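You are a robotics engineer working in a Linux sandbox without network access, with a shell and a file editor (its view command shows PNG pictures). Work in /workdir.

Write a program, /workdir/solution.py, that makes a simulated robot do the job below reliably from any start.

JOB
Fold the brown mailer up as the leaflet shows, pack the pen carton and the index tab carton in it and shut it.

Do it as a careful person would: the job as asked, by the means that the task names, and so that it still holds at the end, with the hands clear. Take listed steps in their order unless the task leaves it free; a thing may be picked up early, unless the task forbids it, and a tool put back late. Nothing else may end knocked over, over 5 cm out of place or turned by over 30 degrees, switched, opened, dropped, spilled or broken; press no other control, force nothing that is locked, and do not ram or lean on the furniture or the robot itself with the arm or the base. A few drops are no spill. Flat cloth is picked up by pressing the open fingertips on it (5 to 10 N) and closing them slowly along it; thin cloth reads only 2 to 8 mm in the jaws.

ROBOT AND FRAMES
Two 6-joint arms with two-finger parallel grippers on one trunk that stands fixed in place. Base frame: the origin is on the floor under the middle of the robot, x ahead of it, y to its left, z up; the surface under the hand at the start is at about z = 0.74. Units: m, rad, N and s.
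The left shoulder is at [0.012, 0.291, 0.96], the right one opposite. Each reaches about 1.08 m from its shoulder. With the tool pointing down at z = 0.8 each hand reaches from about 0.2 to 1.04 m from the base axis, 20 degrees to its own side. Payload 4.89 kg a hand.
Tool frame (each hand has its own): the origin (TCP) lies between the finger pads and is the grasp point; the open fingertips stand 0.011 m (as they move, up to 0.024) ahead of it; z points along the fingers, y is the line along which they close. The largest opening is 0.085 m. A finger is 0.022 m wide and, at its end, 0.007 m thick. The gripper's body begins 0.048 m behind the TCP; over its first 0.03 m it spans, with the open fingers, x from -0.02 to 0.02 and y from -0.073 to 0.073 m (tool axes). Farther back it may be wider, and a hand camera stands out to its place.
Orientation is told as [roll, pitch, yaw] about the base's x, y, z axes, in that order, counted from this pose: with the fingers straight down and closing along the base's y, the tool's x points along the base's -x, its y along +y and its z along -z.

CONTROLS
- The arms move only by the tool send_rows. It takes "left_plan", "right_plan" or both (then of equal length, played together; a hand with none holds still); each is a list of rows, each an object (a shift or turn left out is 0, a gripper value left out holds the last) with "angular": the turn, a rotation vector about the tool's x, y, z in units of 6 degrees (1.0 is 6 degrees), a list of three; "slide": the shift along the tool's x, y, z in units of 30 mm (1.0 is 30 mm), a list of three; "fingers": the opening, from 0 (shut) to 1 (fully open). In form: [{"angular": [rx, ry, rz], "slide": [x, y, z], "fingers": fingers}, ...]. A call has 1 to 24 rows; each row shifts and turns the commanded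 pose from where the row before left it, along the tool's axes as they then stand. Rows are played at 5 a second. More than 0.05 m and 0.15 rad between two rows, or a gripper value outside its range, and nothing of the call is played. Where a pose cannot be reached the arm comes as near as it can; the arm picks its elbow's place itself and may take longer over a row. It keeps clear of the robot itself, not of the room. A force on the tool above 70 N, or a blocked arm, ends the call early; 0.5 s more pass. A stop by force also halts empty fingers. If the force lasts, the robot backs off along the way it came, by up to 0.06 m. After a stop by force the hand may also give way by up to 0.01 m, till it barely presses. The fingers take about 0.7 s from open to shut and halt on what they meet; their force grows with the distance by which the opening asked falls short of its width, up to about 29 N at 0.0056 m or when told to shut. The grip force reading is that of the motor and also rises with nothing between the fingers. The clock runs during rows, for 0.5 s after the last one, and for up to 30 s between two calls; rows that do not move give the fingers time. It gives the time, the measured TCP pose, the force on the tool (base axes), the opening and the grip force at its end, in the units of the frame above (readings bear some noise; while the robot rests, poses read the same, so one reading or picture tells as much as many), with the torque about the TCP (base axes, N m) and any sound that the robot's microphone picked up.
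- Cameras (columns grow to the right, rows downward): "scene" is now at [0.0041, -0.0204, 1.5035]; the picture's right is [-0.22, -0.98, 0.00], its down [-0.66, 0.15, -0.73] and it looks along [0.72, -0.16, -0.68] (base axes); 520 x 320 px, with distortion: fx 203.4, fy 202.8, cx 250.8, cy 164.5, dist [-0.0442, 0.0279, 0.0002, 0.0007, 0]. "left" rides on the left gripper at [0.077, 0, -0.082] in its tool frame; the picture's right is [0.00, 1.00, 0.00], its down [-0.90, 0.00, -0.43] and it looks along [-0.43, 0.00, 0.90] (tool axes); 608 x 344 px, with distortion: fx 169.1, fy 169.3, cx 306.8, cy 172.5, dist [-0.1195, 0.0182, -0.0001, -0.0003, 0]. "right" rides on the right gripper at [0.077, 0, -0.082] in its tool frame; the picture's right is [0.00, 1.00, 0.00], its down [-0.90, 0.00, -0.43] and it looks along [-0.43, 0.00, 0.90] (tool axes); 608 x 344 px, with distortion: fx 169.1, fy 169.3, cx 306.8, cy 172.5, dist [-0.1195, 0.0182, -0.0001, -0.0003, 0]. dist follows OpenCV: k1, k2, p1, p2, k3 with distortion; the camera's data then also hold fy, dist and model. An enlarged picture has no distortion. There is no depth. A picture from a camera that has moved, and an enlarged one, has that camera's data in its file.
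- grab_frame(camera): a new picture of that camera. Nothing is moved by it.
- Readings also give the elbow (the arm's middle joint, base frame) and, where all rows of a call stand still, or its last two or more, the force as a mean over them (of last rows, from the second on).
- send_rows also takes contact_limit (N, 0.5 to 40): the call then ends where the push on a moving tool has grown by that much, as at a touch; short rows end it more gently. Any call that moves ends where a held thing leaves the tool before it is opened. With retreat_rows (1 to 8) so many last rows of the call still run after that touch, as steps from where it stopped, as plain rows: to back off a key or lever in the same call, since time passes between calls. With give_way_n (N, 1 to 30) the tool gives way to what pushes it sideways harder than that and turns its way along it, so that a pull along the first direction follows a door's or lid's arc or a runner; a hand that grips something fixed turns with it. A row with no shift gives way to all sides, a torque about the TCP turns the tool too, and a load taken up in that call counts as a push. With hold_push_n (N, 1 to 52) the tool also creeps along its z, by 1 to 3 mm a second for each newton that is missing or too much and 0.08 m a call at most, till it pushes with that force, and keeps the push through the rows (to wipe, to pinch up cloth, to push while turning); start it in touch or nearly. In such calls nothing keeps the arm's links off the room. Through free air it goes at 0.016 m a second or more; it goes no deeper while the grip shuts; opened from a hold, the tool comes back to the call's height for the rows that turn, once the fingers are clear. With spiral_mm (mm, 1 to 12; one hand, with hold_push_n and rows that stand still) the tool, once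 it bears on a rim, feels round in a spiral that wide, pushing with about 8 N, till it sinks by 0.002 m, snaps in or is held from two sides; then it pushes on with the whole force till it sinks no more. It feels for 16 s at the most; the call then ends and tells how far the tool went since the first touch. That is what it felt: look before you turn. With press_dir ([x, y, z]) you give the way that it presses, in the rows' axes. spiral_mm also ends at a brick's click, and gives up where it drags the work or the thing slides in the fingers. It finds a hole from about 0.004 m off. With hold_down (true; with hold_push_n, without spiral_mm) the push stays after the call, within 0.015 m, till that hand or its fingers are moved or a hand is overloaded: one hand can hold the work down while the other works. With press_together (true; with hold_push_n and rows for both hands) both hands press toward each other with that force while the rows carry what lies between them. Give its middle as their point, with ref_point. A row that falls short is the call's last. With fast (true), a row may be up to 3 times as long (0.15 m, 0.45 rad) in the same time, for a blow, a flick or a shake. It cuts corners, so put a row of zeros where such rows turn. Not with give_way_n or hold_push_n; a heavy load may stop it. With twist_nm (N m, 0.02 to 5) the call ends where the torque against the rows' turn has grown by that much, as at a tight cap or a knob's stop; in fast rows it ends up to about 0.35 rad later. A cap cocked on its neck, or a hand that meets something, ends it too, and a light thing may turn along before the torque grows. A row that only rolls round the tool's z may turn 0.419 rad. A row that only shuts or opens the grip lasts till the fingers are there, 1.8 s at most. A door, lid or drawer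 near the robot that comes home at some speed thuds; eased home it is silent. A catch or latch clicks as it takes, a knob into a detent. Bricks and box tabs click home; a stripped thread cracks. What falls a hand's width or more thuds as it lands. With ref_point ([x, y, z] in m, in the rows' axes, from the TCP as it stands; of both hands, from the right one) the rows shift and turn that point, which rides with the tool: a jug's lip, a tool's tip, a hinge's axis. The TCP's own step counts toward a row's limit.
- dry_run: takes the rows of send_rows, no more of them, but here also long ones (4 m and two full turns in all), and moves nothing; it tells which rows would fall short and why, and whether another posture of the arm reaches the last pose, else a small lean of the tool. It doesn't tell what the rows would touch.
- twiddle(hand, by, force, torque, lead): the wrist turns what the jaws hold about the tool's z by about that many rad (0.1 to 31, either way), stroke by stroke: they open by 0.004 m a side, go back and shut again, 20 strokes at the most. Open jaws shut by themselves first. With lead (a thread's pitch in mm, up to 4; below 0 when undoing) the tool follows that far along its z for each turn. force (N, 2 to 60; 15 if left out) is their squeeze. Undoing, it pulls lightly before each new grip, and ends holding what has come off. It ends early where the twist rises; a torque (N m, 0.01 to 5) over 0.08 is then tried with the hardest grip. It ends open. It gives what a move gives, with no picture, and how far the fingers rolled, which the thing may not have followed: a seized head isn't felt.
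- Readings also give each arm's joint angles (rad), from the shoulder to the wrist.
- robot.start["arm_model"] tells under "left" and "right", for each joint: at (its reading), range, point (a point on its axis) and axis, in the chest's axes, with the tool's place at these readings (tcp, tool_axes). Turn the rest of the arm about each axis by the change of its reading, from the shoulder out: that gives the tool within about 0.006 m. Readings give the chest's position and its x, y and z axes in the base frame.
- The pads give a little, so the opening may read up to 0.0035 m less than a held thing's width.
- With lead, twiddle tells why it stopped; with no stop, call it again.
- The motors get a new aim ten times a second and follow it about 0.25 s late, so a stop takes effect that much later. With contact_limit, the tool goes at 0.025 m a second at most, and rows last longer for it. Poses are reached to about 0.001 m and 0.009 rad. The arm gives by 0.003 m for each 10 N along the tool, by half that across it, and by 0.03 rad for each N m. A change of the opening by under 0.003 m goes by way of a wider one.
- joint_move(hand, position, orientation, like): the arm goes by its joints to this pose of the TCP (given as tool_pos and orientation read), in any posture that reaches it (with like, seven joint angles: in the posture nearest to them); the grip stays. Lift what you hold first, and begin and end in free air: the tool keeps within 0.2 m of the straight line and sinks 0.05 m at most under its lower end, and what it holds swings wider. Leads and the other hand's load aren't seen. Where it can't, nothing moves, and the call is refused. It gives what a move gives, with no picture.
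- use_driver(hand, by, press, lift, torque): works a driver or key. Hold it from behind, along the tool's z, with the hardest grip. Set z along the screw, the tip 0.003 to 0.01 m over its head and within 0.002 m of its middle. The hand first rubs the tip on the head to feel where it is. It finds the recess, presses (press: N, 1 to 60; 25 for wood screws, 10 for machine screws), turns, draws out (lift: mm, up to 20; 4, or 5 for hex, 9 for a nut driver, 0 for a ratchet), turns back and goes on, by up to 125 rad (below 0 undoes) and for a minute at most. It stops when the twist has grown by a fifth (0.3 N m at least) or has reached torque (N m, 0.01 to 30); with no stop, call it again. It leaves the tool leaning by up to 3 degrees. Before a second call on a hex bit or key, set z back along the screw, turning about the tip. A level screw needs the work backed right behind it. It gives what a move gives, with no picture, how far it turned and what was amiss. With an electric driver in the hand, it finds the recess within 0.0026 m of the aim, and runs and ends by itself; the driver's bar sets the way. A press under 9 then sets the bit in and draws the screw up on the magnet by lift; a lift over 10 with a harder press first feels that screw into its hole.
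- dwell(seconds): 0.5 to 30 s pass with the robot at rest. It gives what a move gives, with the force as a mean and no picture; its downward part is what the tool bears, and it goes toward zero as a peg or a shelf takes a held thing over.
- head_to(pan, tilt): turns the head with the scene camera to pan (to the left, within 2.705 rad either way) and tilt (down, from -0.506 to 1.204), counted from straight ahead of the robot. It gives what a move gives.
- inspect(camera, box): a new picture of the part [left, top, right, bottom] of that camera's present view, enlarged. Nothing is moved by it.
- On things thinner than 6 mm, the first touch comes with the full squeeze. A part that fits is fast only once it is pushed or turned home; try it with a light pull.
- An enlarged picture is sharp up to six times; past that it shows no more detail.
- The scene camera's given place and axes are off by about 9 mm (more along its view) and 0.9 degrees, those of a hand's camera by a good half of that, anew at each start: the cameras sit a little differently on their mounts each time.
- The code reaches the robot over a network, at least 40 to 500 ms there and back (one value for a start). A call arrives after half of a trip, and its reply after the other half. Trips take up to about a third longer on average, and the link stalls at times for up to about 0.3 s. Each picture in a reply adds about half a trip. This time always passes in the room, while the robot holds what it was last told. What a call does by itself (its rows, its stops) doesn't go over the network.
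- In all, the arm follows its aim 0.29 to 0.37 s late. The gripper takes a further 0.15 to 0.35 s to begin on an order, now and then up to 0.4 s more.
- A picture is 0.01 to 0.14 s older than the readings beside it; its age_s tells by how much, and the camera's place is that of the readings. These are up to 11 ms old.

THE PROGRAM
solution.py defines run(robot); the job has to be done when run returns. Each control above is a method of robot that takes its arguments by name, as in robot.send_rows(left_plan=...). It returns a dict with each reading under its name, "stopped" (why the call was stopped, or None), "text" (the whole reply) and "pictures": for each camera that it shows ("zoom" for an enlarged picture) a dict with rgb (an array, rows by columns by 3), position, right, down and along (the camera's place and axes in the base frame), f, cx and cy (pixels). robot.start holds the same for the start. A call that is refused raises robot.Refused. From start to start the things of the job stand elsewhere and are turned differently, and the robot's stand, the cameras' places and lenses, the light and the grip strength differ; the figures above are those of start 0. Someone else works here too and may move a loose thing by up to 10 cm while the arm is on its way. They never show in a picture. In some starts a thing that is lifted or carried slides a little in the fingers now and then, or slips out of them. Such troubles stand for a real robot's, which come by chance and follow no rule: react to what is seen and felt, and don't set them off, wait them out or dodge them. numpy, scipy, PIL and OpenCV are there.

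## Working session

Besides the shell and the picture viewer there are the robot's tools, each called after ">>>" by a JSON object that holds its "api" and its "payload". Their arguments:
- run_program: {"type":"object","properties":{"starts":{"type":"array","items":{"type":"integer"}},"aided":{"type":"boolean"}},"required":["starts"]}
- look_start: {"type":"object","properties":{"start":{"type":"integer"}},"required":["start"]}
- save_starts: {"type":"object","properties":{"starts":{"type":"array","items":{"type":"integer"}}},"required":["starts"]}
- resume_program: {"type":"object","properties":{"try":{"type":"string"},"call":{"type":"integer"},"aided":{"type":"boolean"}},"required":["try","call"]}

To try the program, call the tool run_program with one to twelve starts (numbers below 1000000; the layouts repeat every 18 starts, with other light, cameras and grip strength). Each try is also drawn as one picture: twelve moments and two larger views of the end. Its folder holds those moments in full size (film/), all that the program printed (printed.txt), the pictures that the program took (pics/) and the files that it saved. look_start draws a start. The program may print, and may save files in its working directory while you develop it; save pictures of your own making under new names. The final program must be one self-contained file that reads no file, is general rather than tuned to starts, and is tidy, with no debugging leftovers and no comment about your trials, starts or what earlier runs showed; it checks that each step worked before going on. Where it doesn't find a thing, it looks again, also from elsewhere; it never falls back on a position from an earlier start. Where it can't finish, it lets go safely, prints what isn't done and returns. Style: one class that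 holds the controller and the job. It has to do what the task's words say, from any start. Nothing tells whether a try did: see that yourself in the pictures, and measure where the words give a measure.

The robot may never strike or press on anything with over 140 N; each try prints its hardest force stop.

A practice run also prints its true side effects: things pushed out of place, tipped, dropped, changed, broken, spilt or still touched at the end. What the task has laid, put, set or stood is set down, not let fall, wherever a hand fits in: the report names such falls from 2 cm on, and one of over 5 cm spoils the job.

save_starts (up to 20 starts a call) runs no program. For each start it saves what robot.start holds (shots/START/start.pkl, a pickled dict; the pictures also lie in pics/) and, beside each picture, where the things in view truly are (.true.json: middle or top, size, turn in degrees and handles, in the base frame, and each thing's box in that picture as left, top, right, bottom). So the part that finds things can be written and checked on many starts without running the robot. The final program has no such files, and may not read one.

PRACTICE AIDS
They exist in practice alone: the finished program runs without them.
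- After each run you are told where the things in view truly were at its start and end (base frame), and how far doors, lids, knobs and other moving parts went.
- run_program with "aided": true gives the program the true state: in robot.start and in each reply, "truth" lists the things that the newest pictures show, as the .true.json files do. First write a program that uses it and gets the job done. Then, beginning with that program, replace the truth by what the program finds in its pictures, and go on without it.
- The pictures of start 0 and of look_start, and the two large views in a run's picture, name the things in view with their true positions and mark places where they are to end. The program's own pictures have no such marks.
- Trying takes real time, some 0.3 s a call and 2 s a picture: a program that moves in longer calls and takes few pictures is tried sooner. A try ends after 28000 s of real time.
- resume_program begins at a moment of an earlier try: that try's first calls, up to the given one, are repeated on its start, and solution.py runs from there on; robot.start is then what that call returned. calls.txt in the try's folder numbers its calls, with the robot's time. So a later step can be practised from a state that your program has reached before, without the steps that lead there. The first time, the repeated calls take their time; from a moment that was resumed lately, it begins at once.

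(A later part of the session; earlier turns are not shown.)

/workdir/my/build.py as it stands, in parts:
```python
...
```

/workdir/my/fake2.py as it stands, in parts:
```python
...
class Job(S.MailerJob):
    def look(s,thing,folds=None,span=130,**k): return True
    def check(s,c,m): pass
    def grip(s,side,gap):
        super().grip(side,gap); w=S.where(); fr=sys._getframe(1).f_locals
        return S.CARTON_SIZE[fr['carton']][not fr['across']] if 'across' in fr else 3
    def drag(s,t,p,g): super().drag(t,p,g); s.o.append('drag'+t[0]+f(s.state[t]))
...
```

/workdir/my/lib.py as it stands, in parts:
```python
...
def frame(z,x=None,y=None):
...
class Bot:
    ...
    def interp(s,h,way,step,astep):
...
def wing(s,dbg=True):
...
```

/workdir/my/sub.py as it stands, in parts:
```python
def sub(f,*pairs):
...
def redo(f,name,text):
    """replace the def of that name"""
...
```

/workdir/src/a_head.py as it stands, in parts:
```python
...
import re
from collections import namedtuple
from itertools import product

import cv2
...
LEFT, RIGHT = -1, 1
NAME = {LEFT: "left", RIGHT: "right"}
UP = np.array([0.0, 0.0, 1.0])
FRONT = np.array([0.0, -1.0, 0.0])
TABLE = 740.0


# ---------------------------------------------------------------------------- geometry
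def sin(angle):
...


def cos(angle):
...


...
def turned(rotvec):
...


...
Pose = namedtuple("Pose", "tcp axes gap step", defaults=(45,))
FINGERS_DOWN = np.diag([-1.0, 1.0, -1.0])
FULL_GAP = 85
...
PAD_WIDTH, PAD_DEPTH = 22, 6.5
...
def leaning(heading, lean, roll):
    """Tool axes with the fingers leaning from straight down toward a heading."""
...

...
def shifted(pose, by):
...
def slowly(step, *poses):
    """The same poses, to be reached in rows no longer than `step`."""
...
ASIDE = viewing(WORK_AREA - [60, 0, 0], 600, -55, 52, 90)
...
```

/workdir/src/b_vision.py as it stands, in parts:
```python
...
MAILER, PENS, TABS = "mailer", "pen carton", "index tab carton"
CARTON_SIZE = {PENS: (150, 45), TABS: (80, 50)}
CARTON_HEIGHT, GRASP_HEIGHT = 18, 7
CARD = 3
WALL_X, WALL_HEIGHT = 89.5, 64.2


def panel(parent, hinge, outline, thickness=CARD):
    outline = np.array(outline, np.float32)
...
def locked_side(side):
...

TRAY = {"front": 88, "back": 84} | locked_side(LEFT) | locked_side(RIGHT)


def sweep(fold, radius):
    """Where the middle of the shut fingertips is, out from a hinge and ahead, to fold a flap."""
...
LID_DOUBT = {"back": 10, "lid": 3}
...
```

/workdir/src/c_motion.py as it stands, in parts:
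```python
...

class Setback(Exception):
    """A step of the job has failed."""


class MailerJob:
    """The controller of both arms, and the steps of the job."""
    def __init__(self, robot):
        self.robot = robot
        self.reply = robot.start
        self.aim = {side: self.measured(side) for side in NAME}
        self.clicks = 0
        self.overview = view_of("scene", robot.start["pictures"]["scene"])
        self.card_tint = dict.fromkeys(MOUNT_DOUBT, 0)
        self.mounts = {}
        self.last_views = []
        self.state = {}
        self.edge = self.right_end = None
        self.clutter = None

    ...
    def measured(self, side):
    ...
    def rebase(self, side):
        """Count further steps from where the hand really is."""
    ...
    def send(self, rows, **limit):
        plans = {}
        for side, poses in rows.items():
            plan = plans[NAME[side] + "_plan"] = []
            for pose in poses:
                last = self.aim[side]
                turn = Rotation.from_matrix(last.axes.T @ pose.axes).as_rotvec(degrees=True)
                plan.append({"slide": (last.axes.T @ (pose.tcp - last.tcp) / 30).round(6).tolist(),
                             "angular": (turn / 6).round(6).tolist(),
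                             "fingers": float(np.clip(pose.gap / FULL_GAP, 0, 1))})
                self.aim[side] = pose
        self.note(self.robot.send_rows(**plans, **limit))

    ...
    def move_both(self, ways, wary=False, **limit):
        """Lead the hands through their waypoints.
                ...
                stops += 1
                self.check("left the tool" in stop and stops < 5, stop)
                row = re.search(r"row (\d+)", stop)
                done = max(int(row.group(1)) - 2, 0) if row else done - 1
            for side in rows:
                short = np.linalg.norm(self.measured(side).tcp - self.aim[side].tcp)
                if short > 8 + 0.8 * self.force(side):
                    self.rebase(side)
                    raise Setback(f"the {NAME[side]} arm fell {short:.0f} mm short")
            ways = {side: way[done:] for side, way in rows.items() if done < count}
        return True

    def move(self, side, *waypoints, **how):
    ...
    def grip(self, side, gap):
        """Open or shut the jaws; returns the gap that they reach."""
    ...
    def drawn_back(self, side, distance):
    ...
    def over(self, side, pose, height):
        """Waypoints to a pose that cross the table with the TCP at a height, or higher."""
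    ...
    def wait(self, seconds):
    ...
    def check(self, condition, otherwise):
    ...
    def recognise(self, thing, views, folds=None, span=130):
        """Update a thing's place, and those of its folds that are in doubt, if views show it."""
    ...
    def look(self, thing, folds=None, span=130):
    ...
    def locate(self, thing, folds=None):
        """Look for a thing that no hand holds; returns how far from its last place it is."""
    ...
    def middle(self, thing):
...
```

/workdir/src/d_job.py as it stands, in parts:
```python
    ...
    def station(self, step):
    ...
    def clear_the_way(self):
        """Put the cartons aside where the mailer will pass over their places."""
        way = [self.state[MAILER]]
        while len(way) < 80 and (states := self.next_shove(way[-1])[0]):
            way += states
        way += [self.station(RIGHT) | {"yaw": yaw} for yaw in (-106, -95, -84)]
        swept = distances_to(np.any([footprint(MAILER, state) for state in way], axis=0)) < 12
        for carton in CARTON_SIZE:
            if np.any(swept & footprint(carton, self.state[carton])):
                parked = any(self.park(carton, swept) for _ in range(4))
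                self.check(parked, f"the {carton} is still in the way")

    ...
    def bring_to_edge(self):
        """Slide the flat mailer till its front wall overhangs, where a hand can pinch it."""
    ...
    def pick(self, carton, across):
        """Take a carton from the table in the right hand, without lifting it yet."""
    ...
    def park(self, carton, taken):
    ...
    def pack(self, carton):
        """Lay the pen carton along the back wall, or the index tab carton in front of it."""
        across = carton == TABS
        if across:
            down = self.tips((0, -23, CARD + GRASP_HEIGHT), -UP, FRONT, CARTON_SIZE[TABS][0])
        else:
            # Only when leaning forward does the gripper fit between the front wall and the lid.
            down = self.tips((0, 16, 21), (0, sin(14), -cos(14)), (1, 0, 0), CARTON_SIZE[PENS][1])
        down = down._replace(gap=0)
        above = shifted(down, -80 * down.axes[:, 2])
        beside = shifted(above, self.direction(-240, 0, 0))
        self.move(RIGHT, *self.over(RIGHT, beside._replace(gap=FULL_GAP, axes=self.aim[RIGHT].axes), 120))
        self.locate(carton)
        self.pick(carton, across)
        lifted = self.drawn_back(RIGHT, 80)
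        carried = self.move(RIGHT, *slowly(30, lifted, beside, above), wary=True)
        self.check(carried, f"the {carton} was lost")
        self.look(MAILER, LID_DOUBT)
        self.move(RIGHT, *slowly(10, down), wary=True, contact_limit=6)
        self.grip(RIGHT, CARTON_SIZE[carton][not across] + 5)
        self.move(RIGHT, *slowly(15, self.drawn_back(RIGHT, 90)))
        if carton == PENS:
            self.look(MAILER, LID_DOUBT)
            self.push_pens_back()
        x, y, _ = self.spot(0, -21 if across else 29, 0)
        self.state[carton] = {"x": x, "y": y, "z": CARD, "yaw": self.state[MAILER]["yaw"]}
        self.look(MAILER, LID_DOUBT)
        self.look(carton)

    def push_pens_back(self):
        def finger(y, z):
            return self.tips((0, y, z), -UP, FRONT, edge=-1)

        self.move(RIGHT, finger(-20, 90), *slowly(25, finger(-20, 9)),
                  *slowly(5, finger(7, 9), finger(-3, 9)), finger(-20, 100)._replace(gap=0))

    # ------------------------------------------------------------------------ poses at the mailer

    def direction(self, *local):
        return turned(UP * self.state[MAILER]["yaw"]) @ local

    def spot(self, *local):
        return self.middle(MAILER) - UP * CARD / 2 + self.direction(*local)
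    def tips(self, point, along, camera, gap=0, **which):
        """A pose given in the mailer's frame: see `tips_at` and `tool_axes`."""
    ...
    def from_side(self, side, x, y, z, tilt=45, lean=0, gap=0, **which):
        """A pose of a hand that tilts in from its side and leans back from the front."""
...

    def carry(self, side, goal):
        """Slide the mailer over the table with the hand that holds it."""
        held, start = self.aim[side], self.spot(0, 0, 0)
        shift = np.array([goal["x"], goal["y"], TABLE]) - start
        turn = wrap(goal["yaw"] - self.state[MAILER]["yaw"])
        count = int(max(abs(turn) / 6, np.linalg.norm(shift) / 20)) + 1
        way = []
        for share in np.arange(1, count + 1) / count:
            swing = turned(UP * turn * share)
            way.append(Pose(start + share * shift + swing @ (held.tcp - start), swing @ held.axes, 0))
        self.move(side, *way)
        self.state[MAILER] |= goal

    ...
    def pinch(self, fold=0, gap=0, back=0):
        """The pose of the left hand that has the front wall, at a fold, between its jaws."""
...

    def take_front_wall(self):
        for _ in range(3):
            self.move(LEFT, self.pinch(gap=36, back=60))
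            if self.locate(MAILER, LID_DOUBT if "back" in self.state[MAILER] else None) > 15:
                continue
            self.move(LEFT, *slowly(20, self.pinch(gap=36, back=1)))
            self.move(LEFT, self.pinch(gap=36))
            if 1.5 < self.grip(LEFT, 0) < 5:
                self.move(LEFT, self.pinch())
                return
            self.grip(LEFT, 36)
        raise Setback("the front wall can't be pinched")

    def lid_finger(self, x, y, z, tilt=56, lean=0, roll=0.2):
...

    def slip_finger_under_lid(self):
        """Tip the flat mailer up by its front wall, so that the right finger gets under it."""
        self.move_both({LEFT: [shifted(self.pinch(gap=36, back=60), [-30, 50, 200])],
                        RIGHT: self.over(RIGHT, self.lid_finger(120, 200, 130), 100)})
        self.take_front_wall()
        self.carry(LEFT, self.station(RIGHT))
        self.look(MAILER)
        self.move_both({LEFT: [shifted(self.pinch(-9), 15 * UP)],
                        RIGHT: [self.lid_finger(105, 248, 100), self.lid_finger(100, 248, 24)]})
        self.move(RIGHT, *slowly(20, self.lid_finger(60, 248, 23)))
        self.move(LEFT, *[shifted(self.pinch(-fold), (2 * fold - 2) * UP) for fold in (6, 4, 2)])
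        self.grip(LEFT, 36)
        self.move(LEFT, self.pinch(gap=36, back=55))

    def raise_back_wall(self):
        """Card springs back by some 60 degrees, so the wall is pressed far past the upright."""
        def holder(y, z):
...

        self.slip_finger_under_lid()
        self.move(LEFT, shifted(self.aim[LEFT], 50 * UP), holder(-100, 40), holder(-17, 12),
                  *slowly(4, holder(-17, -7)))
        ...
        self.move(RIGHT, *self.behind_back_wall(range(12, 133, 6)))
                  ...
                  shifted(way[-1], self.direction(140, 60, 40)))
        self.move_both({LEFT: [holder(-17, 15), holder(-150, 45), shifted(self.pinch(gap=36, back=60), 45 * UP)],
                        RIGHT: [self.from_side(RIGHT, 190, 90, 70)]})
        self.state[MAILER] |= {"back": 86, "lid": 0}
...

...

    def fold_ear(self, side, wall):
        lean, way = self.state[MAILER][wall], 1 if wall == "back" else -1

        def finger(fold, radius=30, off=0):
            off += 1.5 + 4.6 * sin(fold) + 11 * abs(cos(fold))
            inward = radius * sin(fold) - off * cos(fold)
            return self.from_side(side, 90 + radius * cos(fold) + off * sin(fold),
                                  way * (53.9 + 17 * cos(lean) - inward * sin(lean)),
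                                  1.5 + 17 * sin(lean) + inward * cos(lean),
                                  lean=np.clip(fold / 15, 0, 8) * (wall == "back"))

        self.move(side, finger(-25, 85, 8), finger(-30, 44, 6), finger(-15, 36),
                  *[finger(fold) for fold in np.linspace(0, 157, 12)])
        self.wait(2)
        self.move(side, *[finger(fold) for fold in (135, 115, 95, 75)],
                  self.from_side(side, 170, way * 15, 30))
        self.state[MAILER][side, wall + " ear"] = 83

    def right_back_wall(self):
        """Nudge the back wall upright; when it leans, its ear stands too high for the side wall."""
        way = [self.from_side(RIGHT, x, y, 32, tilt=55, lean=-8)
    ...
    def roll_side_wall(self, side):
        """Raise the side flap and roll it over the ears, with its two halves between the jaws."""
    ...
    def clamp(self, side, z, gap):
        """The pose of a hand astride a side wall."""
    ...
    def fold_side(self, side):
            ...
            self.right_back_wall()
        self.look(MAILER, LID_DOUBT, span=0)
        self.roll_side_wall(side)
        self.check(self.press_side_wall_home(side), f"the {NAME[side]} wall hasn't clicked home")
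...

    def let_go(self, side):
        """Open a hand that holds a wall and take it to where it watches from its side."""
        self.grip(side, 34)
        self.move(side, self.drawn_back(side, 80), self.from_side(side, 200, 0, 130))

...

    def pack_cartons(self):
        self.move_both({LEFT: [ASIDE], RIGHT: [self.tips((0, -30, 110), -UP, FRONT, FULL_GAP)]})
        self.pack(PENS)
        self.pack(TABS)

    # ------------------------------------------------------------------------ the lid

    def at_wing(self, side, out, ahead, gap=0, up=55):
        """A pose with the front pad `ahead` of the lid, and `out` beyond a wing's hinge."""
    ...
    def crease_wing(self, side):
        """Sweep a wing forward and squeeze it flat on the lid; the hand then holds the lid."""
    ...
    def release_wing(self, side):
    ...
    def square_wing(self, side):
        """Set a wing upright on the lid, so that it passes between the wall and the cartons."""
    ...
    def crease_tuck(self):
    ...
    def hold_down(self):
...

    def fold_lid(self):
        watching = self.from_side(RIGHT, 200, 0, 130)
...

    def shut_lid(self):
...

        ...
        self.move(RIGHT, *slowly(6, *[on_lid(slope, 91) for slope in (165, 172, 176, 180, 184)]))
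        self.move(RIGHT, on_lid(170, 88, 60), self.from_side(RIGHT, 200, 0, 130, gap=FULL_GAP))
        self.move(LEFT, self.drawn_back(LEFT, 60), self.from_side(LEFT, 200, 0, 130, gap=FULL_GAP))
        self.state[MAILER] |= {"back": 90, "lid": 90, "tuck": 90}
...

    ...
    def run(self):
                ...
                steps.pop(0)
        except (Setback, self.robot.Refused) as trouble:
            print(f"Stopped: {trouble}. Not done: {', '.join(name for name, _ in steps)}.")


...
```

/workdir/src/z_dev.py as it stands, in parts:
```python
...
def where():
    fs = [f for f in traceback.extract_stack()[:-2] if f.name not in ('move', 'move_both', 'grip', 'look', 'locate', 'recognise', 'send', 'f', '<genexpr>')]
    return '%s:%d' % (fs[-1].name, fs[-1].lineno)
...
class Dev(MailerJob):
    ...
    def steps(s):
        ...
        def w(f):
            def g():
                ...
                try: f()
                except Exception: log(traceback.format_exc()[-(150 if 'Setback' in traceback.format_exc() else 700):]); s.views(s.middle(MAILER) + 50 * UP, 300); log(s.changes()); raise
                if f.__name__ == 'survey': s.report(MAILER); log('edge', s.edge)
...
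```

```bash
cd /workdir && cp -r src src_bak40 && sed -i 's/raise Setback(/raise RuntimeError(/; s/except (Setback, /except (RuntimeError, /' src/c_motion.py src/d_job.py && sed -i "s/'Setback' in/'RuntimeError' in/" src/z_dev.py && cat > /tmp/e1.py <<'EOF'
from sub import *
sub('c','''class Setback(Exception):
    """A step of the job has failed."""


''','',
'''        self.clicks = 0
        self.overview''','''        self.working = RIGHT
        self.clicks = 0
        self.overview''',
'''                self.aim[side] = pose
''','''                self.aim[side], self.working = pose, side
''',
'''                    raise RuntimeError(f"the {NAME[side]} arm fell {short:.0f} mm short")''',
'''                    self.check(short < 50, f"the {NAME[side]} arm doesn't reach")''',
'''            raise RuntimeError(otherwise)
''','''            raise RuntimeError(otherwise)

    def insist(self, otherwise, attempt, *arguments):
        """Make an attempt till it tells that it has worked, or give up."""
        self.check(any(attempt(*arguments) for _ in range(ATTEMPTS)), otherwise)

    def give_up(self):
        """Let go, first with the working hand, so that no fold springs back while nothing is held."""
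        for side in (self.working, -self.working):
            with suppress(RuntimeError, self.robot.Refused):
                self.rebase(side)
                here = self.measured(side)
                if here.gap > self.aim[side].gap + 35:
                    down = shifted(self.aim[side], (TABLE - here.tcp[2]) * UP)
                    self.move(side, *slowly(10, down), wary=True, contact_limit=5)
                if here.gap > 1.5:
                    self.grip(side, min(here.gap + 20, FULL_GAP))
                self.move(side, *slowly(10, self.drawn_back(side, 100)), wary=True)
''')
sub('a','from collections import namedtuple\n','from collections import namedtuple\nfrom contextlib import suppress\n',
'TABLE = 740.0\n','TABLE = 740.0\nATTEMPTS = 4\n')
sub('b','''TRAY = {"front": 88, "back": 84} | locked_side(LEFT) | locked_side(RIGHT)


''','')
sub('d','''                parked = any(self.park(carton, swept) for _ in range(4))
                self.check(parked, f"the {carton} is still in the way")''',
'''                self.insist(f"the {carton} is still in the way", self.park, carton, swept)''')
redo('d','pack','''
    def in_tray(self, carton):
        """A carton's middle in the mailer's frame."""
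        return (self.middle(carton) - self.spot(0, 0, 0)) @ turned(UP * self.state[MAILER]["yaw"])

    def slot(self, carton, back=0):
        """The pose in which the right hand lets a carton go in the tray."""
        if carton == TABS:
            y = (self.in_tray(PENS)[1] - CARTON_SIZE[PENS][1] / 2 - INSIDE[1]) / 2
            pose = self.tips((0, y, CARD + GRASP_HEIGHT), -UP, FRONT, CARTON_SIZE[TABS][0], back=back)
        else:
            # Only when leaning forward does the gripper fit between the front wall and the lid.
            pose = self.tips((0, 16, 21), (0, sin(14), -cos(14)), (1, 0, 0), CARTON_SIZE[PENS][1],
                             back=back)
        return pose._replace(gap=0)

    def in_hand(self, carton):
        """The state of a carton that lies in the right hand as it was gripped for packing."""
        pose, across = self.measured(RIGHT), carton == TABS
        ahead = tips_ahead(CARTON_SIZE[carton][not across]) + GRASP_HEIGHT - CARTON_HEIGHT / 2
        x, y, z = pose.tcp + ahead * pose.axes[:, 2]
        axes = Rotation.from_matrix(pose.axes @ FINGERS_DOWN @ turned(UP * 90 * across))
        return dict(zip(("roll", "pitch", "yaw"), axes.as_euler("xyz", degrees=True)),
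                    x=x, y=y, z=z - TABLE - CARTON_HEIGHT / 2)

    def lower(self, carton):
        """See how far a carton has slid in the jaws and lower it; False if it catches on a rim."""
        self.look(MAILER, LID_DOUBT)
        self.state[carton] = self.in_hand(carton)
        gripped, down = self.middle(carton), self.slot(carton)
        self.recognise(carton, self.last_views, {"z": 3, "roll": 4, "pitch": 4}, span=0)
        down = shifted(down, down.axes[:, 0] * (down.axes[:, 0] @ (gripped - self.middle(carton))))
        above = shifted(down, -LIFT * down.axes[:, 2])
        self.move(RIGHT, above, *slowly(8, down), wary=True, contact_limit=6)
        here = self.measured(RIGHT)
        return here.tcp[2] < down.tcp[2] + 8 or here.gap < 30 or not self.move(RIGHT, above, wary=True)

    def pack(self, carton):
        """Lay the pen carton along the back wall, or the index tab carton in front of it."""
        across = carton == TABS
        beside = shifted(self.slot(carton, LIFT), self.direction(-240, 0, 0))
        outlook = beside._replace(gap=FULL_GAP, axes=leaning(0, 0, 0))
        self.move(RIGHT, *self.over(RIGHT, outlook, 120))
        self.locate(carton)
        self.pick(carton, across)
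        way = self.drawn_back(RIGHT, 35), beside, self.slot(carton, LIFT)
        if self.move(RIGHT, *slowly(30, *way), wary=True):
            self.insist(f"the {carton} won't go in", self.lower, carton)
        self.state[carton] = self.in_hand(carton) | {"z": CARD / 2, "roll": 0, "pitch": 0}
        self.grip(RIGHT, CARTON_SIZE[carton][not across] + 5)
        self.move(RIGHT, *slowly(15, self.drawn_back(RIGHT, 90)))
        self.locate(MAILER, LID_DOUBT)
        self.locate(carton)
        return all(abs(self.in_tray(carton)[:2]) + np.divide(CARTON_SIZE[carton], 2) < INSIDE + 4)
''')
redo('d','push_pens_back','''
    def push_pens_back(self):
        def finger(y, z):
            return self.tips((0, y, z), -UP, FRONT, edge=-1)

        start = max(self.in_tray(PENS)[1] - 34, -26)
        self.move(RIGHT, finger(start, 90), *slowly(25, finger(start, 9)),
                  *slowly(5, finger(8, 9)), finger(-3, 9), finger(-20, 100))
        x, y, _ = self.spot(self.in_tray(PENS)[0], 29, 0)
        self.state[PENS] |= {"x": x, "y": y, "z": CARD}
        self.locate(MAILER, LID_DOUBT)
        return self.recognise(PENS, self.last_views) and self.in_tray(PENS)[1] > 24
''')
redo('a','tips_at','''
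def tips_ahead(gap):
    return np.sqrt(57.5 ** 2 - (gap / 2 - 5.7) ** 2) - 33.4


def tips_at(point, axes, gap=0, edge=0, pad=0, back=0):
    """The pose that has the middle between the fingertips `back` short of a point.

    With `edge` or `pad` at +1 or -1 it is instead their edge at that end of the tool's x,
    or the face of the pad at that end of its y.
    """
    return Pose(point - axes @ [edge * PAD_WIDTH / 2, pad * gap / 2, tips_ahead(gap) + back], axes, gap)
''')
sub('b','WALL_X, WALL_HEIGHT = 89.5, 64.2\n','WALL_X, WALL_HEIGHT = 89.5, 64.2\nINSIDE = np.array([84.7, 52.4])\nLIFT = 80\n')
redo('d','pack_cartons','''
    def pack_cartons(self):
        self.move_both({LEFT: [ASIDE], RIGHT: [self.tips((0, -30, 110), -UP, FRONT, FULL_GAP)]})
        self.insist(f"the {PENS} isn't in the mailer", self.pack, PENS)
        self.insist(f"the {PENS} doesn't lie against the back wall", self.push_pens_back)
        self.insist(f"the {TABS} isn't in the mailer", self.pack, TABS)
''')
sub('d','''    def carry(self, side, goal):''','''    def watching(self, side):
        return self.from_side(side, 200, 0, 130)

    def carry(self, side, goal):''')
redo('d','take_front_wall','''
    def before_front_wall(self, rise=0):
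        return shifted(self.pinch(gap=36, back=75), rise * UP)

    def take_front_wall(self):
        folds = LID_DOUBT if "back" in self.state[MAILER] else None
        self.move(LEFT, self.before_front_wall())
        if self.locate(MAILER, folds) > 15:
            self.move(LEFT, shifted(self.aim[LEFT], [-30, 50, 200]), ASIDE)
            self.bring_to_edge()
            self.get_ready_to_pinch()
            return False
        self.move(LEFT, *slowly(20, self.pinch(gap=36, back=1)))
        self.move(LEFT, self.pinch(gap=36))
        if 1.5 < self.grip(LEFT, 0) < 5:
            self.move(LEFT, self.pinch())
            return True
        self.grip(LEFT, 36)
        return False

    def get_ready_to_pinch(self):
        self.move_both({LEFT: [shifted(self.before_front_wall(), [-30, 50, 200])],
                        RIGHT: self.over(RIGHT, self.watching(RIGHT), 100)})
''')
redo('d','slip_finger_under_lid','''
    def slip_finger_under_lid(self):
        """Tip the flat mailer up by its front wall, so that the right finger gets under it."""
        self.get_ready_to_pinch()
        self.insist("the front wall can't be pinched", self.take_front_wall)
        self.carry(LEFT, self.station(RIGHT))
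        self.move(RIGHT, self.lid_finger(120, 200, 130))
        self.look(MAILER)
        self.move_both({LEFT: [shifted(self.pinch(-9), 15 * UP)],
                        RIGHT: [self.lid_finger(105, 248, 100), self.lid_finger(100, 248, 24)]})
        self.move(RIGHT, *slowly(20, self.lid_finger(60, 248, 23)))
        self.move(LEFT, *[shifted(self.pinch(-fold), (2 * fold - 2) * UP) for fold in (6, 4, 2)])
        self.grip(LEFT, 36)
        self.move(LEFT, self.before_front_wall())
''')
sub('d','shifted(self.aim[LEFT], 50 * UP), holder(-100, 40)','self.before_front_wall(50), holder(-100, 40)',
'shifted(self.pinch(gap=36, back=60), 45 * UP)],','self.before_front_wall(45)],',
'''        self.take_front_wall()
        self.move(LEFT, *[self.pinch(fold)''','''        self.insist("the front wall can't be pinched", self.take_front_wall)
        self.move(LEFT, *[self.pinch(fold)''',
'RIGHT: [self.from_side(RIGHT, 190, 90, 70)]','RIGHT: [self.from_side(RIGHT, 190, 90, 70, 52)]')
redo('d','fold_ear','''
    def fold_ear(self, side, wall):
        back = wall == "back"
        lean, way = self.state[MAILER][wall], 1 if back else -1

        def finger(fold, off=0):
            radius = np.interp(fold, [-30, 0, 60], [44, 38, 30])
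            off += 1.5 + 4.6 * sin(fold) + 11 * abs(cos(fold))
            inward = radius * sin(fold) - off * cos(fold)
            return self.from_side(side, 90 + radius * cos(fold) + off * sin(fold),
                                  way * (53.9 + 17 * cos(lean) - inward * sin(lean)),
                                  1.5 + 17 * sin(lean) + inward * cos(lean),
                                  52, np.clip(fold / 15, 0, 8) * back)

        self.move(side, shifted(finger(-30, 6), self.direction(side * 40, 10, 10)), finger(-30, 6),
                  *map(finger, np.linspace(-15, 168 if back else 158, 14)))
        self.wait(4 if back else 2)
        self.move(side, *map(finger, (135, 115, 95, 75)), self.from_side(side, 170, way * 15, 30, 52))
        self.state[MAILER][side, wall + " ear"] = 88
''')
sub('d','self.move(side, self.drawn_back(side, 80), self.from_side(side, 200, 0, 130))','self.move(side, self.drawn_back(side, 80), self.watching(side))',
'''        self.look(MAILER, LID_DOUBT, span=0)
        self.roll_side_wall(side)''','''        self.look(MAILER, LID_DOUBT | {(side, "back ear"): 8, (side, "front ear"): 8}, span=0)
        self.roll_side_wall(side)''')
redo('d','fold_lid','''
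    def take_side_wall(self, side):
        self.move(side, self.watching(side))
        self.locate(MAILER, LID_DOUBT)
        self.move(side, shifted(self.clamp(side, 90, 34), self.direction(0, -45, 0)))
        if self.move(side, *slowly(10, self.clamp(side, 36, 34)), wary=True, contact_limit=8):
            if 7 < self.grip(side, 0) < 12:
                return True
        self.let_go(side)
        return False

    def take_lid(self):
        """Pinch the lid with the left hand, across the hinge of its flat wing."""
        self.locate(MAILER, LID_DOUBT)
        self.move(LEFT, self.at_wing(LEFT, 75, 17, 34, 70), *slowly(15, self.at_wing(LEFT, -18, 17, 34, 70)))
        if 1.5 < self.grip(LEFT, 0) < 6:
            return True
        self.release_lid()
        return False

    def release_lid(self):
        self.grip(LEFT, 34)
        self.move(LEFT, self.at_wing(LEFT, 75, 17, 34, 70))

    def fold_lid(self):
        self.move(RIGHT, *self.over(RIGHT, self.watching(RIGHT), 130))
        self.insist("the left wall can't be gripped", self.take_side_wall, LEFT)
        self.carry(LEFT, self.station("closing"))
        self.let_go(LEFT)
        self.move(RIGHT, self.watching(RIGHT))
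        self.insist("the lid can't be pinched", self.take_lid)
        self.crease_wing(RIGHT)
        self.release_lid()
        self.look(MAILER, LID_DOUBT, span=0)
        self.crease_wing(LEFT)
        self.release_wing(LEFT)
        self.crease_tuck()
        self.square_wing(LEFT)
        self.look(MAILER, LID_DOUBT | {"tuck": 15, (LEFT, "wing"): 8}, span=0)
        self.hold_down()
        self.release_wing(RIGHT)
        self.look(MAILER, LID_DOUBT | {"tuck": 5, (RIGHT, "wing"): 8}, span=0)
        self.square_wing(RIGHT)
        self.look(MAILER, LID_DOUBT | {"tuck": 5, (RIGHT, "wing"): 8, (LEFT, "wing"): 8}, span=0)
''')
sub('d','self.from_side(RIGHT, 200, 0, 130, gap=FULL_GAP))','self.watching(RIGHT))','self.from_side(LEFT, 200, 0, 130, gap=FULL_GAP))','self.watching(LEFT))')
EOF
PYTHONPATH=my python /tmp/e1.py && sed -i "s/'send', 'f', '<genexpr>')/'send', 'f', '<genexpr>', 'insist')/" src/z_dev.py && sed -i "s/if 'across' in fr else 3/if 'across' in fr else 9 if 'side_wall' in sys._getframe(1).f_code.co_name else 3/; s/    def check(s,c,m): pass/    def check(s,c,m): pass\n    def recognise(s,*a,**k): return True if s.clutter is not None else super().recognise(*a,**k)\n    def looks_rather(s,*a): return False/" my/fake2.py && python my/build.py && python my/fake2.py 4 8 11 15 2>&1 | cut -c1-200
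```

```text
start 4
   lower:941 right table -1.1
  edge 690.5 -700 t 372 parkp(134,-59,44)(120,-35,-16) push(73,-389,-97) dragm(27,-319,-97) dragi(160,-80,79)
start 8
   bring_to_edge:834 right slack 0.020 row 10/24
   lower:941 right table -1.1
  edge 590.0 -645 t 380 parkp(131,-125,-80)(140,-70,-20) push(54,-421,-120) dragm(65,-366,-120) push(69,-354,-97) dragm(27,-359,-97)
start 11
   lower:941 right table -1.1
  edge 588.5 -695 t 363 push(122,-398,-97) dragm(32,-392,-97) dragi(279,-128,22)
Traceback (most recent call last):
  File "/workdir/my/fake2.py", line 62, in <module>
    F=Fake(n); J=Job(F); J.o=[]; print('start',n); J.run(); print('  edge',J.edge,J.right_end,'t %.0f'%F.t,*J.o)
  File "/workdir/my/fake2.py", line 12, in __init__
    d=[d for d in sorted(glob.glob(f'/workdir/runs/*_start{n}')) if d[14:17]>='035' and os.path.exists(d+'/pics/004_zoom.png')][0]
      ~~~~~~~~~~~~~~~~~~~~~~~~~~~~~~~~~~~~~~~~~~~~~~~~~~~~~~~~~~~~~~~~~~~~~~~~~~~~~~~~~~~~~~~~~~~~~~~~~~~~~~~~~~~~~~~~~~~~~~~~~^^^
IndexError: list index out of range
```

```bash
cd /workdir && ls runs/040_start15/pics | head -14 | tr '\n' ' '; PYTHONPATH=my python - <<'EOF'
from sub import *
sub('d','''as trouble:
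''','''as trouble:
            self.give_up()
''')
EOF
python my/build.py
```

```text
000_left.json 000_left.png 000_right.json 000_right.png 000_scene.json 000_scene.png 003_left.json 003_left.png 004_right.json 004_right.png 005_zoom.json 005_zoom.png 009_left.json 009_left.png 
```

>>> {"api": "run_program", "payload": {"starts": [4,8,11,15], "aided": true}}

```text
start 4: the program ran to its end; ended at 461 s after 275 calls; force stops 0; side effects: none; picture: runs/041_start4/film.png
truly, at the start (base frame, m): brown mailer middle [0.796, -0.406, 0.741], turned -74.0 degrees; pen carton middle [0.823, -0.06, 0.749], turned -136.0 degrees; brown mailer inside top [0.8, -0.405, 0.743], turned -74.0 degrees; index tab carton middle [0.941, -0.034, 0.749], turned -101.0 degrees; brown mailer left front ear middle [0.685, -0.319, 0.741], turned to -0.0 degrees (shut 90.0, open 0.0); brown mailer front wall middle [0.715, -0.429, 0.741], turned to -0.0 degrees (shut 90.0, open 0.0); figure six block middle [0.78, 0.082, 0.765], turned -93.0 degrees; figure two block middle [0.77, 0.172, 0.765], turned -84.0 degrees; brown mailer left outer wall middle [0.763, -0.286, 0.741], turned to -0.0 degrees (shut 90.0, open 0.0); brown mailer left wall top middle [0.753, -0.254, 0.741], turned to 0.0 degrees (shut 90.0, open 0.0); brown mailer right front ear middle [0.748, -0.538, 0.741], turned to -0.0 degrees (shut 90.0, open 0.0); brown mailer left inner wall middle [0.744, -0.222, 0.741], turned to 0.0 degrees (shut 90.0, open 0.0); word block middle [0.77, 0.282, 0.765], turned -92.0 degrees
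truly, at the end (base frame, m): brown mailer middle [0.74, -0.148, 0.741], turned -91.0 degrees; pen carton middle [0.767, -0.153, 0.752], turned -89.0 degrees; brown mailer inside top [0.744, -0.149, 0.743], turned -91.0 degrees; index tab carton middle [0.716, -0.162, 0.752], turned -85.0 degrees; brown mailer right lid wing middle [0.793, -0.254, 0.855], turned to 11.3 degrees (shut 90.0, open 0.0); brown mailer left lid wing middle [0.801, -0.045, 0.855], turned to 1.6 degrees (shut 90.0, open 0.0); brown mailer tuck flap middle [0.798, -0.15, 0.934], turned to 0.5 degrees (shut 90.0, open 0.0); brown mailer right wall top middle [0.738, -0.239, 0.803], turned to 83.5 degrees (shut 90.0, open 0.0); brown mailer lid middle [0.799, -0.15, 0.855], turned to 7.1 degrees (shut 90.0, open 0.0); brown mailer right back ear middle [0.771, -0.239, 0.773], turned to 89.4 degrees (shut 90.0, open 0.0); brown mailer left wall top middle [0.741, -0.058, 0.803], turned to 79.7 degrees (shut 90.0, open 0.0); brown mailer right outer wall middle [0.738, -0.242, 0.772], turned to 89.5 degrees (shut 90.0, open 0.0); brown mailer right inner wall middle [0.738, -0.235, 0.773], turned to 95.8 degrees (shut 90.0, open 0.0); brown mailer left back ear middle [0.775, -0.059, 0.773], turned to 89.5 degrees (shut 90.0, open 0.0); figure six block middle [0.78, 0.082, 0.765], turned -93.0 degrees; brown mailer left outer wall middle [0.741, -0.055, 0.772], turned to 89.6 degrees (shut 90.0, open 0.0)
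truly, parts that move: brown mailer left front ear turns from 90 (shut) to 0 (open) degrees: -0 at the start, -0 to 151.9 on the way, 89.5 at the end; brown mailer front wall turns from 90 (shut) to 0 (open) degrees: -0 at the start, -3.1 to 103.5 on the way, 87.9 at the end; brown mailer left outer wall turns from 90 (shut) to 0 (open) degrees: -0 at the start, -0.1 to 90.3 on the way, 89.6 at the end; brown mailer left wall top turns from 90 (shut) to 0 (open) degrees: 0 at the start, 0 to 91.7 on the way, 79.7 at the end; brown mailer right front ear turns from 90 (shut) to 0 (open) degrees: -0 at the start, -0 to 152.9 on the way, 89.5 at the end; brown mailer left inner wall turns from 90 (shut) to 0 (open) degrees: 0 at the start, 0 to 109.7 on the way, 99.5 at the end; brown mailer back wall turns from 90 (shut) to 0 (open) degrees: -0 at the start, -0.3 to 146 on the way, 83.8 at the end; brown mailer left back ear turns from 90 (shut) to 0 (open) degrees: 0 at the start, -26.8 to 167 on the way, 89.5 at the end
Stopped: the right wing isn't folded. Not done: folding the lid's flaps, shutting the lid.

start 8: the program ran to its end; ended at 453 s after 260 calls; force stops 0; side effects: none; picture: runs/041_start8/film.png
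truly, at the start (base frame, m): brown mailer middle [0.789, -0.335, 0.741], turned -180.0 degrees; pen carton middle [0.721, -0.124, 0.749], turned -80.0 degrees; brown mailer inside top [0.789, -0.339, 0.743], turned -180.0 degrees; index tab carton middle [0.902, -0.12, 0.749], turned -4.0 degrees; brown mailer right inner wall middle [0.598, -0.335, 0.741], turned to -0.0 degrees (shut 90.0, open 0.0); figure six block middle [0.68, 0.132, 0.765], turned -93.0 degrees; brown mailer right wall top middle [0.631, -0.335, 0.741], turned to -0.0 degrees (shut 90.0, open 0.0); brown mailer right outer wall middle [0.665, -0.335, 0.741], turned to -0.0 degrees (shut 90.0, open 0.0); figure two block middle [0.67, 0.222, 0.765], turned -84.0 degrees; brown mailer right back ear middle [0.675, -0.418, 0.741], turned to 0.0 degrees (shut 90.0, open 0.0); figure three block middle [0.79, 0.107, 0.765], turned -85.0 degrees; brown mailer right front ear middle [0.675, -0.252, 0.741], turned to -0.0 degrees (shut 90.0, open 0.0); brown mailer right lid wing middle [0.685, -0.503, 0.741], turned to 0.0 degrees (shut 90.0, open 0.0); grooved post middle [0.9, 0.099, 0.798], turned -180.0 degrees; word block middle [0.67, 0.332, 0.765], turned -92.0 degrees
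truly, at the end (base frame, m): brown mailer middle [0.649, -0.383, 0.741], turned -90.0 degrees; pen carton middle [0.677, -0.382, 0.752], turned -90.0 degrees; brown mailer inside top [0.653, -0.383, 0.743], turned -90.0 degrees; index tab carton middle [0.634, -0.386, 0.762], turned -91.0 degrees; brown mailer lid middle [0.705, -0.383, 0.854], turned to 11.8 degrees (shut 90.0, open 0.0); brown mailer tuck flap middle [0.697, -0.383, 0.933], turned to -0.7 degrees (shut 90.0, open 0.0); brown mailer front wall middle [0.594, -0.383, 0.772], turned to 87.3 degrees (shut 90.0, open 0.0); brown mailer right wall top middle [0.649, -0.473, 0.803], turned to 80.9 degrees (shut 90.0, open 0.0); brown mailer left wall top middle [0.65, -0.293, 0.803], turned to 80.0 degrees (shut 90.0, open 0.0); brown mailer right lid wing middle [0.704, -0.488, 0.855], turned to 1.2 degrees (shut 90.0, open 0.0); brown mailer left lid wing middle [0.705, -0.279, 0.855], turned to 0.1 degrees (shut 90.0, open 0.0); brown mailer back wall middle [0.707, -0.383, 0.772], turned to 83.8 degrees (shut 90.0, open 0.0); brown mailer right inner wall middle [0.649, -0.47, 0.774], turned to 98.3 degrees (shut 90.0, open 0.0); brown mailer left inner wall middle [0.65, -0.297, 0.774], turned to 99.3 degrees (shut 90.0, open 0.0); brown mailer right outer wall middle [0.649, -0.477, 0.772], turned to 89.6 degrees (shut 90.0, open 0.0); brown mailer left front ear middle [0.618, -0.293, 0.772], turned to 89.5 degrees (shut 90.0, open 0.0)
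truly, parts that move: brown mailer right inner wall turns from 90 (shut) to 0 (open) degrees: -0 at the start, -0 to 101.7 on the way, 98.3 at the end; brown mailer right wall top turns from 90 (shut) to 0 (open) degrees: -0 at the start, -0 to 90.9 on the way, 80.9 at the end; brown mailer right outer wall turns from 90 (shut) to 0 (open) degrees: -0 at the start, -0.1 to 90 on the way, 89.6 at the end; brown mailer right back ear turns from 90 (shut) to 0 (open) degrees: 0 at the start, -32 to 157.7 on the way, 89.4 at the end; brown mailer right front ear turns from 90 (shut) to 0 (open) degrees: -0 at the start, -0 to 153.1 on the way, 89.5 at the end; brown mailer right lid wing turns from 90 (shut) to 0 (open) degrees: 0 at the start, 0 to 1.4 on the way, 1.2 at the end; brown mailer back wall turns from 90 (shut) to 0 (open) degrees: -0 at the start, -0.4 to 147.9 on the way, 83.8 at the end; brown mailer left outer wall turns from 90 (shut) to 0 (open) degrees: -0 at the start, -0 to 90.3 on the way, 89.6 at the end
Stopped: the index tab carton won't go in. Not done: packing the cartons, folding the lid's flaps, shutting the lid.

start 11: the program ran to its end; ended at 488 s after 309 calls; force stops 0; side effects: none; picture: runs/041_start11/film.png
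truly, at the start (base frame, m): brown mailer middle [0.783, -0.419, 0.741], turned -51.0 degrees; pen carton middle [0.778, -0.088, 0.749], turned 3.0 degrees; brown mailer inside top [0.786, -0.416, 0.743], turned -51.0 degrees; index tab carton middle [0.933, -0.111, 0.749], turned 23.0 degrees; figure six block middle [0.68, 0.082, 0.765], turned -93.0 degrees; figure two block middle [0.67, 0.172, 0.765], turned -84.0 degrees; figure three block middle [0.79, 0.057, 0.765], turned -85.0 degrees; brown mailer left front ear middle [0.647, -0.382, 0.741], turned to -0.0 degrees (shut 90.0, open 0.0); word block middle [0.67, 0.282, 0.765], turned -92.0 degrees; grooved post middle [0.9, 0.049, 0.798], turned -180.0 degrees; brown mailer left inner wall middle [0.663, -0.27, 0.741], turned to 0.0 degrees (shut 90.0, open 0.0); brown mailer front wall middle [0.718, -0.472, 0.741], turned to 0.0 degrees (shut 90.0, open 0.0); brown mailer left wall top middle [0.684, -0.296, 0.741], turned to 0.0 degrees (shut 90.0, open 0.0)
truly, at the end (base frame, m): brown mailer middle [0.639, -0.248, 0.741], turned -92.0 degrees; figure six block middle [0.68, 0.082, 0.765], turned -93.0 degrees; figure two block middle [0.67, 0.172, 0.765], turned -84.0 degrees; figure three block middle [0.79, 0.057, 0.765], turned -85.0 degrees; brown mailer left wall top middle [0.642, -0.158, 0.803], turned to 81.2 degrees (shut 90.0, open 0.0); brown mailer right wall top middle [0.636, -0.338, 0.803], turned to 80.4 degrees (shut 90.0, open 0.0); brown mailer left lid wing middle [0.639, -0.166, 0.787], turned to 90.5 degrees (shut 90.0, open 0.0); brown mailer right lid wing middle [0.634, -0.329, 0.787], turned to 90.9 degrees (shut 90.0, open 0.0); brown mailer left outer wall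 middle [0.642, -0.154, 0.772], turned to 89.6 degrees (shut 90.0, open 0.0); brown mailer right outer wall middle [0.636, -0.341, 0.772], turned to 89.6 degrees (shut 90.0, open 0.0); brown mailer left front ear middle [0.61, -0.157, 0.772], turned to 89.5 degrees (shut 90.0, open 0.0); brown mailer left inner wall middle [0.642, -0.161, 0.774], turned to 98.0 degrees (shut 90.0, open 0.0); brown mailer right inner wall middle [0.636, -0.334, 0.774], turned to 98.9 degrees (shut 90.0, open 0.0); grooved post middle [0.9, 0.049, 0.798], turned -180.0 degrees; grooved post middle [0.9, 0.101, 0.798], turned -180.0 degrees; word block middle [0.67, 0.282, 0.765], turned -92.0 degrees
truly, parts that move: brown mailer left front ear turns from 90 (shut) to 0 (open) degrees: -0 at the start, -0 to 155.3 on the way, 89.5 at the end; brown mailer left inner wall turns from 90 (shut) to 0 (open) degrees: 0 at the start, 0 to 99.6 on the way, 98 at the end; brown mailer front wall turns from 90 (shut) to 0 (open) degrees: 0 at the start, -3.2 to 103.6 on the way, 86.9 at the end; brown mailer left wall top turns from 90 (shut) to 0 (open) degrees: 0 at the start, 0 to 95.8 on the way, 81.2 at the end; brown mailer back wall turns from 90 (shut) to 0 (open) degrees: -0 at the start, -0.3 to 146.9 on the way, 91.2 at the end; brown mailer left back ear turns from 90 (shut) to 0 (open) degrees: 0 at the start, -27.9 to 159.5 on the way, 89.5 at the end; brown mailer lid turns from 90 (shut) to 0 (open) degrees: -0 at the start, -1.3 to 91.3 on the way, 81.1 at the end; brown mailer left lid wing turns from 90 (shut) to 0 (open) degrees: 0 at the start, -0.4 to 172 on the way, 90.5 at the end
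Stopped: the lid doesn't stay down. Not done: shutting the lid.

start 15: the program ran to its end; ended at 375 s after 238 calls; force stops 0; side effects: order box on the floor; picture: runs/041_start15/film.png
truly, at the start (base frame, m): brown mailer middle [0.764, -0.293, 0.741], turned -108.0 degrees; pen carton middle [0.763, 0.042, 0.749], turned -60.0 degrees; brown mailer inside top [0.768, -0.294, 0.743], turned -108.0 degrees; index tab carton middle [0.953, -0.076, 0.749], turned 137.0 degrees; brown mailer right inner wall middle [0.705, -0.475, 0.741], turned to 0.0 degrees (shut 90.0, open 0.0); brown mailer right wall top middle [0.716, -0.443, 0.741], turned to 0.0 degrees (shut 90.0, open 0.0); brown mailer right front ear middle [0.65, -0.376, 0.741], turned to -0.0 degrees (shut 90.0, open 0.0); brown mailer right outer wall middle [0.726, -0.411, 0.741], turned to -0.0 degrees (shut 90.0, open 0.0); brown mailer right back ear middle [0.808, -0.426, 0.741], turned to 0.0 degrees (shut 90.0, open 0.0); figure six block middle [0.73, 0.182, 0.765], turned -93.0 degrees; brown mailer front wall middle [0.684, -0.267, 0.741], turned to 0.0 degrees (shut 90.0, open 0.0); figure two block middle [0.72, 0.272, 0.765], turned -84.0 degrees; brown mailer right lid wing middle [0.892, -0.443, 0.741], turned to 0.0 degrees (shut 90.0, open 0.0); brown mailer back wall middle [0.844, -0.318, 0.741], turned to -0.0 degrees (shut 90.0, open 0.0); figure three block middle [0.84, 0.157, 0.765], turned -85.0 degrees; brown mailer lid middle [0.923, -0.344, 0.741], turned to -0.0 degrees (shut 90.0, open 0.0)
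truly, at the end (base frame, m): pen carton middle [0.424, -0.397, 0.015], turned -45.0 degrees; brown mailer inside top [0.565, -0.328, 0.051], turned 114.0 degrees; index tab carton middle [0.673, -0.341, 0.749], turned -90.0 degrees
truly, parts that move: brown mailer right inner wall turns from 90 (shut) to 0 (open) degrees: 0 at the start, 0 to 110.3 on the way, 99.3 at the end; brown mailer right wall top turns from 90 (shut) to 0 (open) degrees: 0 at the start, 0 to 90 on the way, 79.9 at the end; brown mailer right front ear turns from 90 (shut) to 0 (open) degrees: -0 at the start, -0 to 151.6 on the way, 89.4 at the end; brown mailer right outer wall turns from 90 (shut) to 0 (open) degrees: -0 at the start, -0 to 90.3 on the way, 89.6 at the end; brown mailer right back ear turns from 90 (shut) to 0 (open) degrees: 0 at the start, -29.4 to 158.7 on the way, 89.4 at the end; brown mailer front wall turns from 90 (shut) to 0 (open) degrees: 0 at the start, -3.2 to 103.1 on the way, 86.2 at the end; brown mailer right lid wing turns from 90 (shut) to 0 (open) degrees: 0 at the start, 0 to 0.2 on the way, 0.2 at the end; brown mailer back wall turns from 90 (shut) to 0 (open) degrees: -0 at the start, -0.3 to 147.4 on the way, 82.8 at the end
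Stopped: the mailer isn't to be seen. Not done: packing the cartons, folding the lid's flaps, shutting the lid.
```

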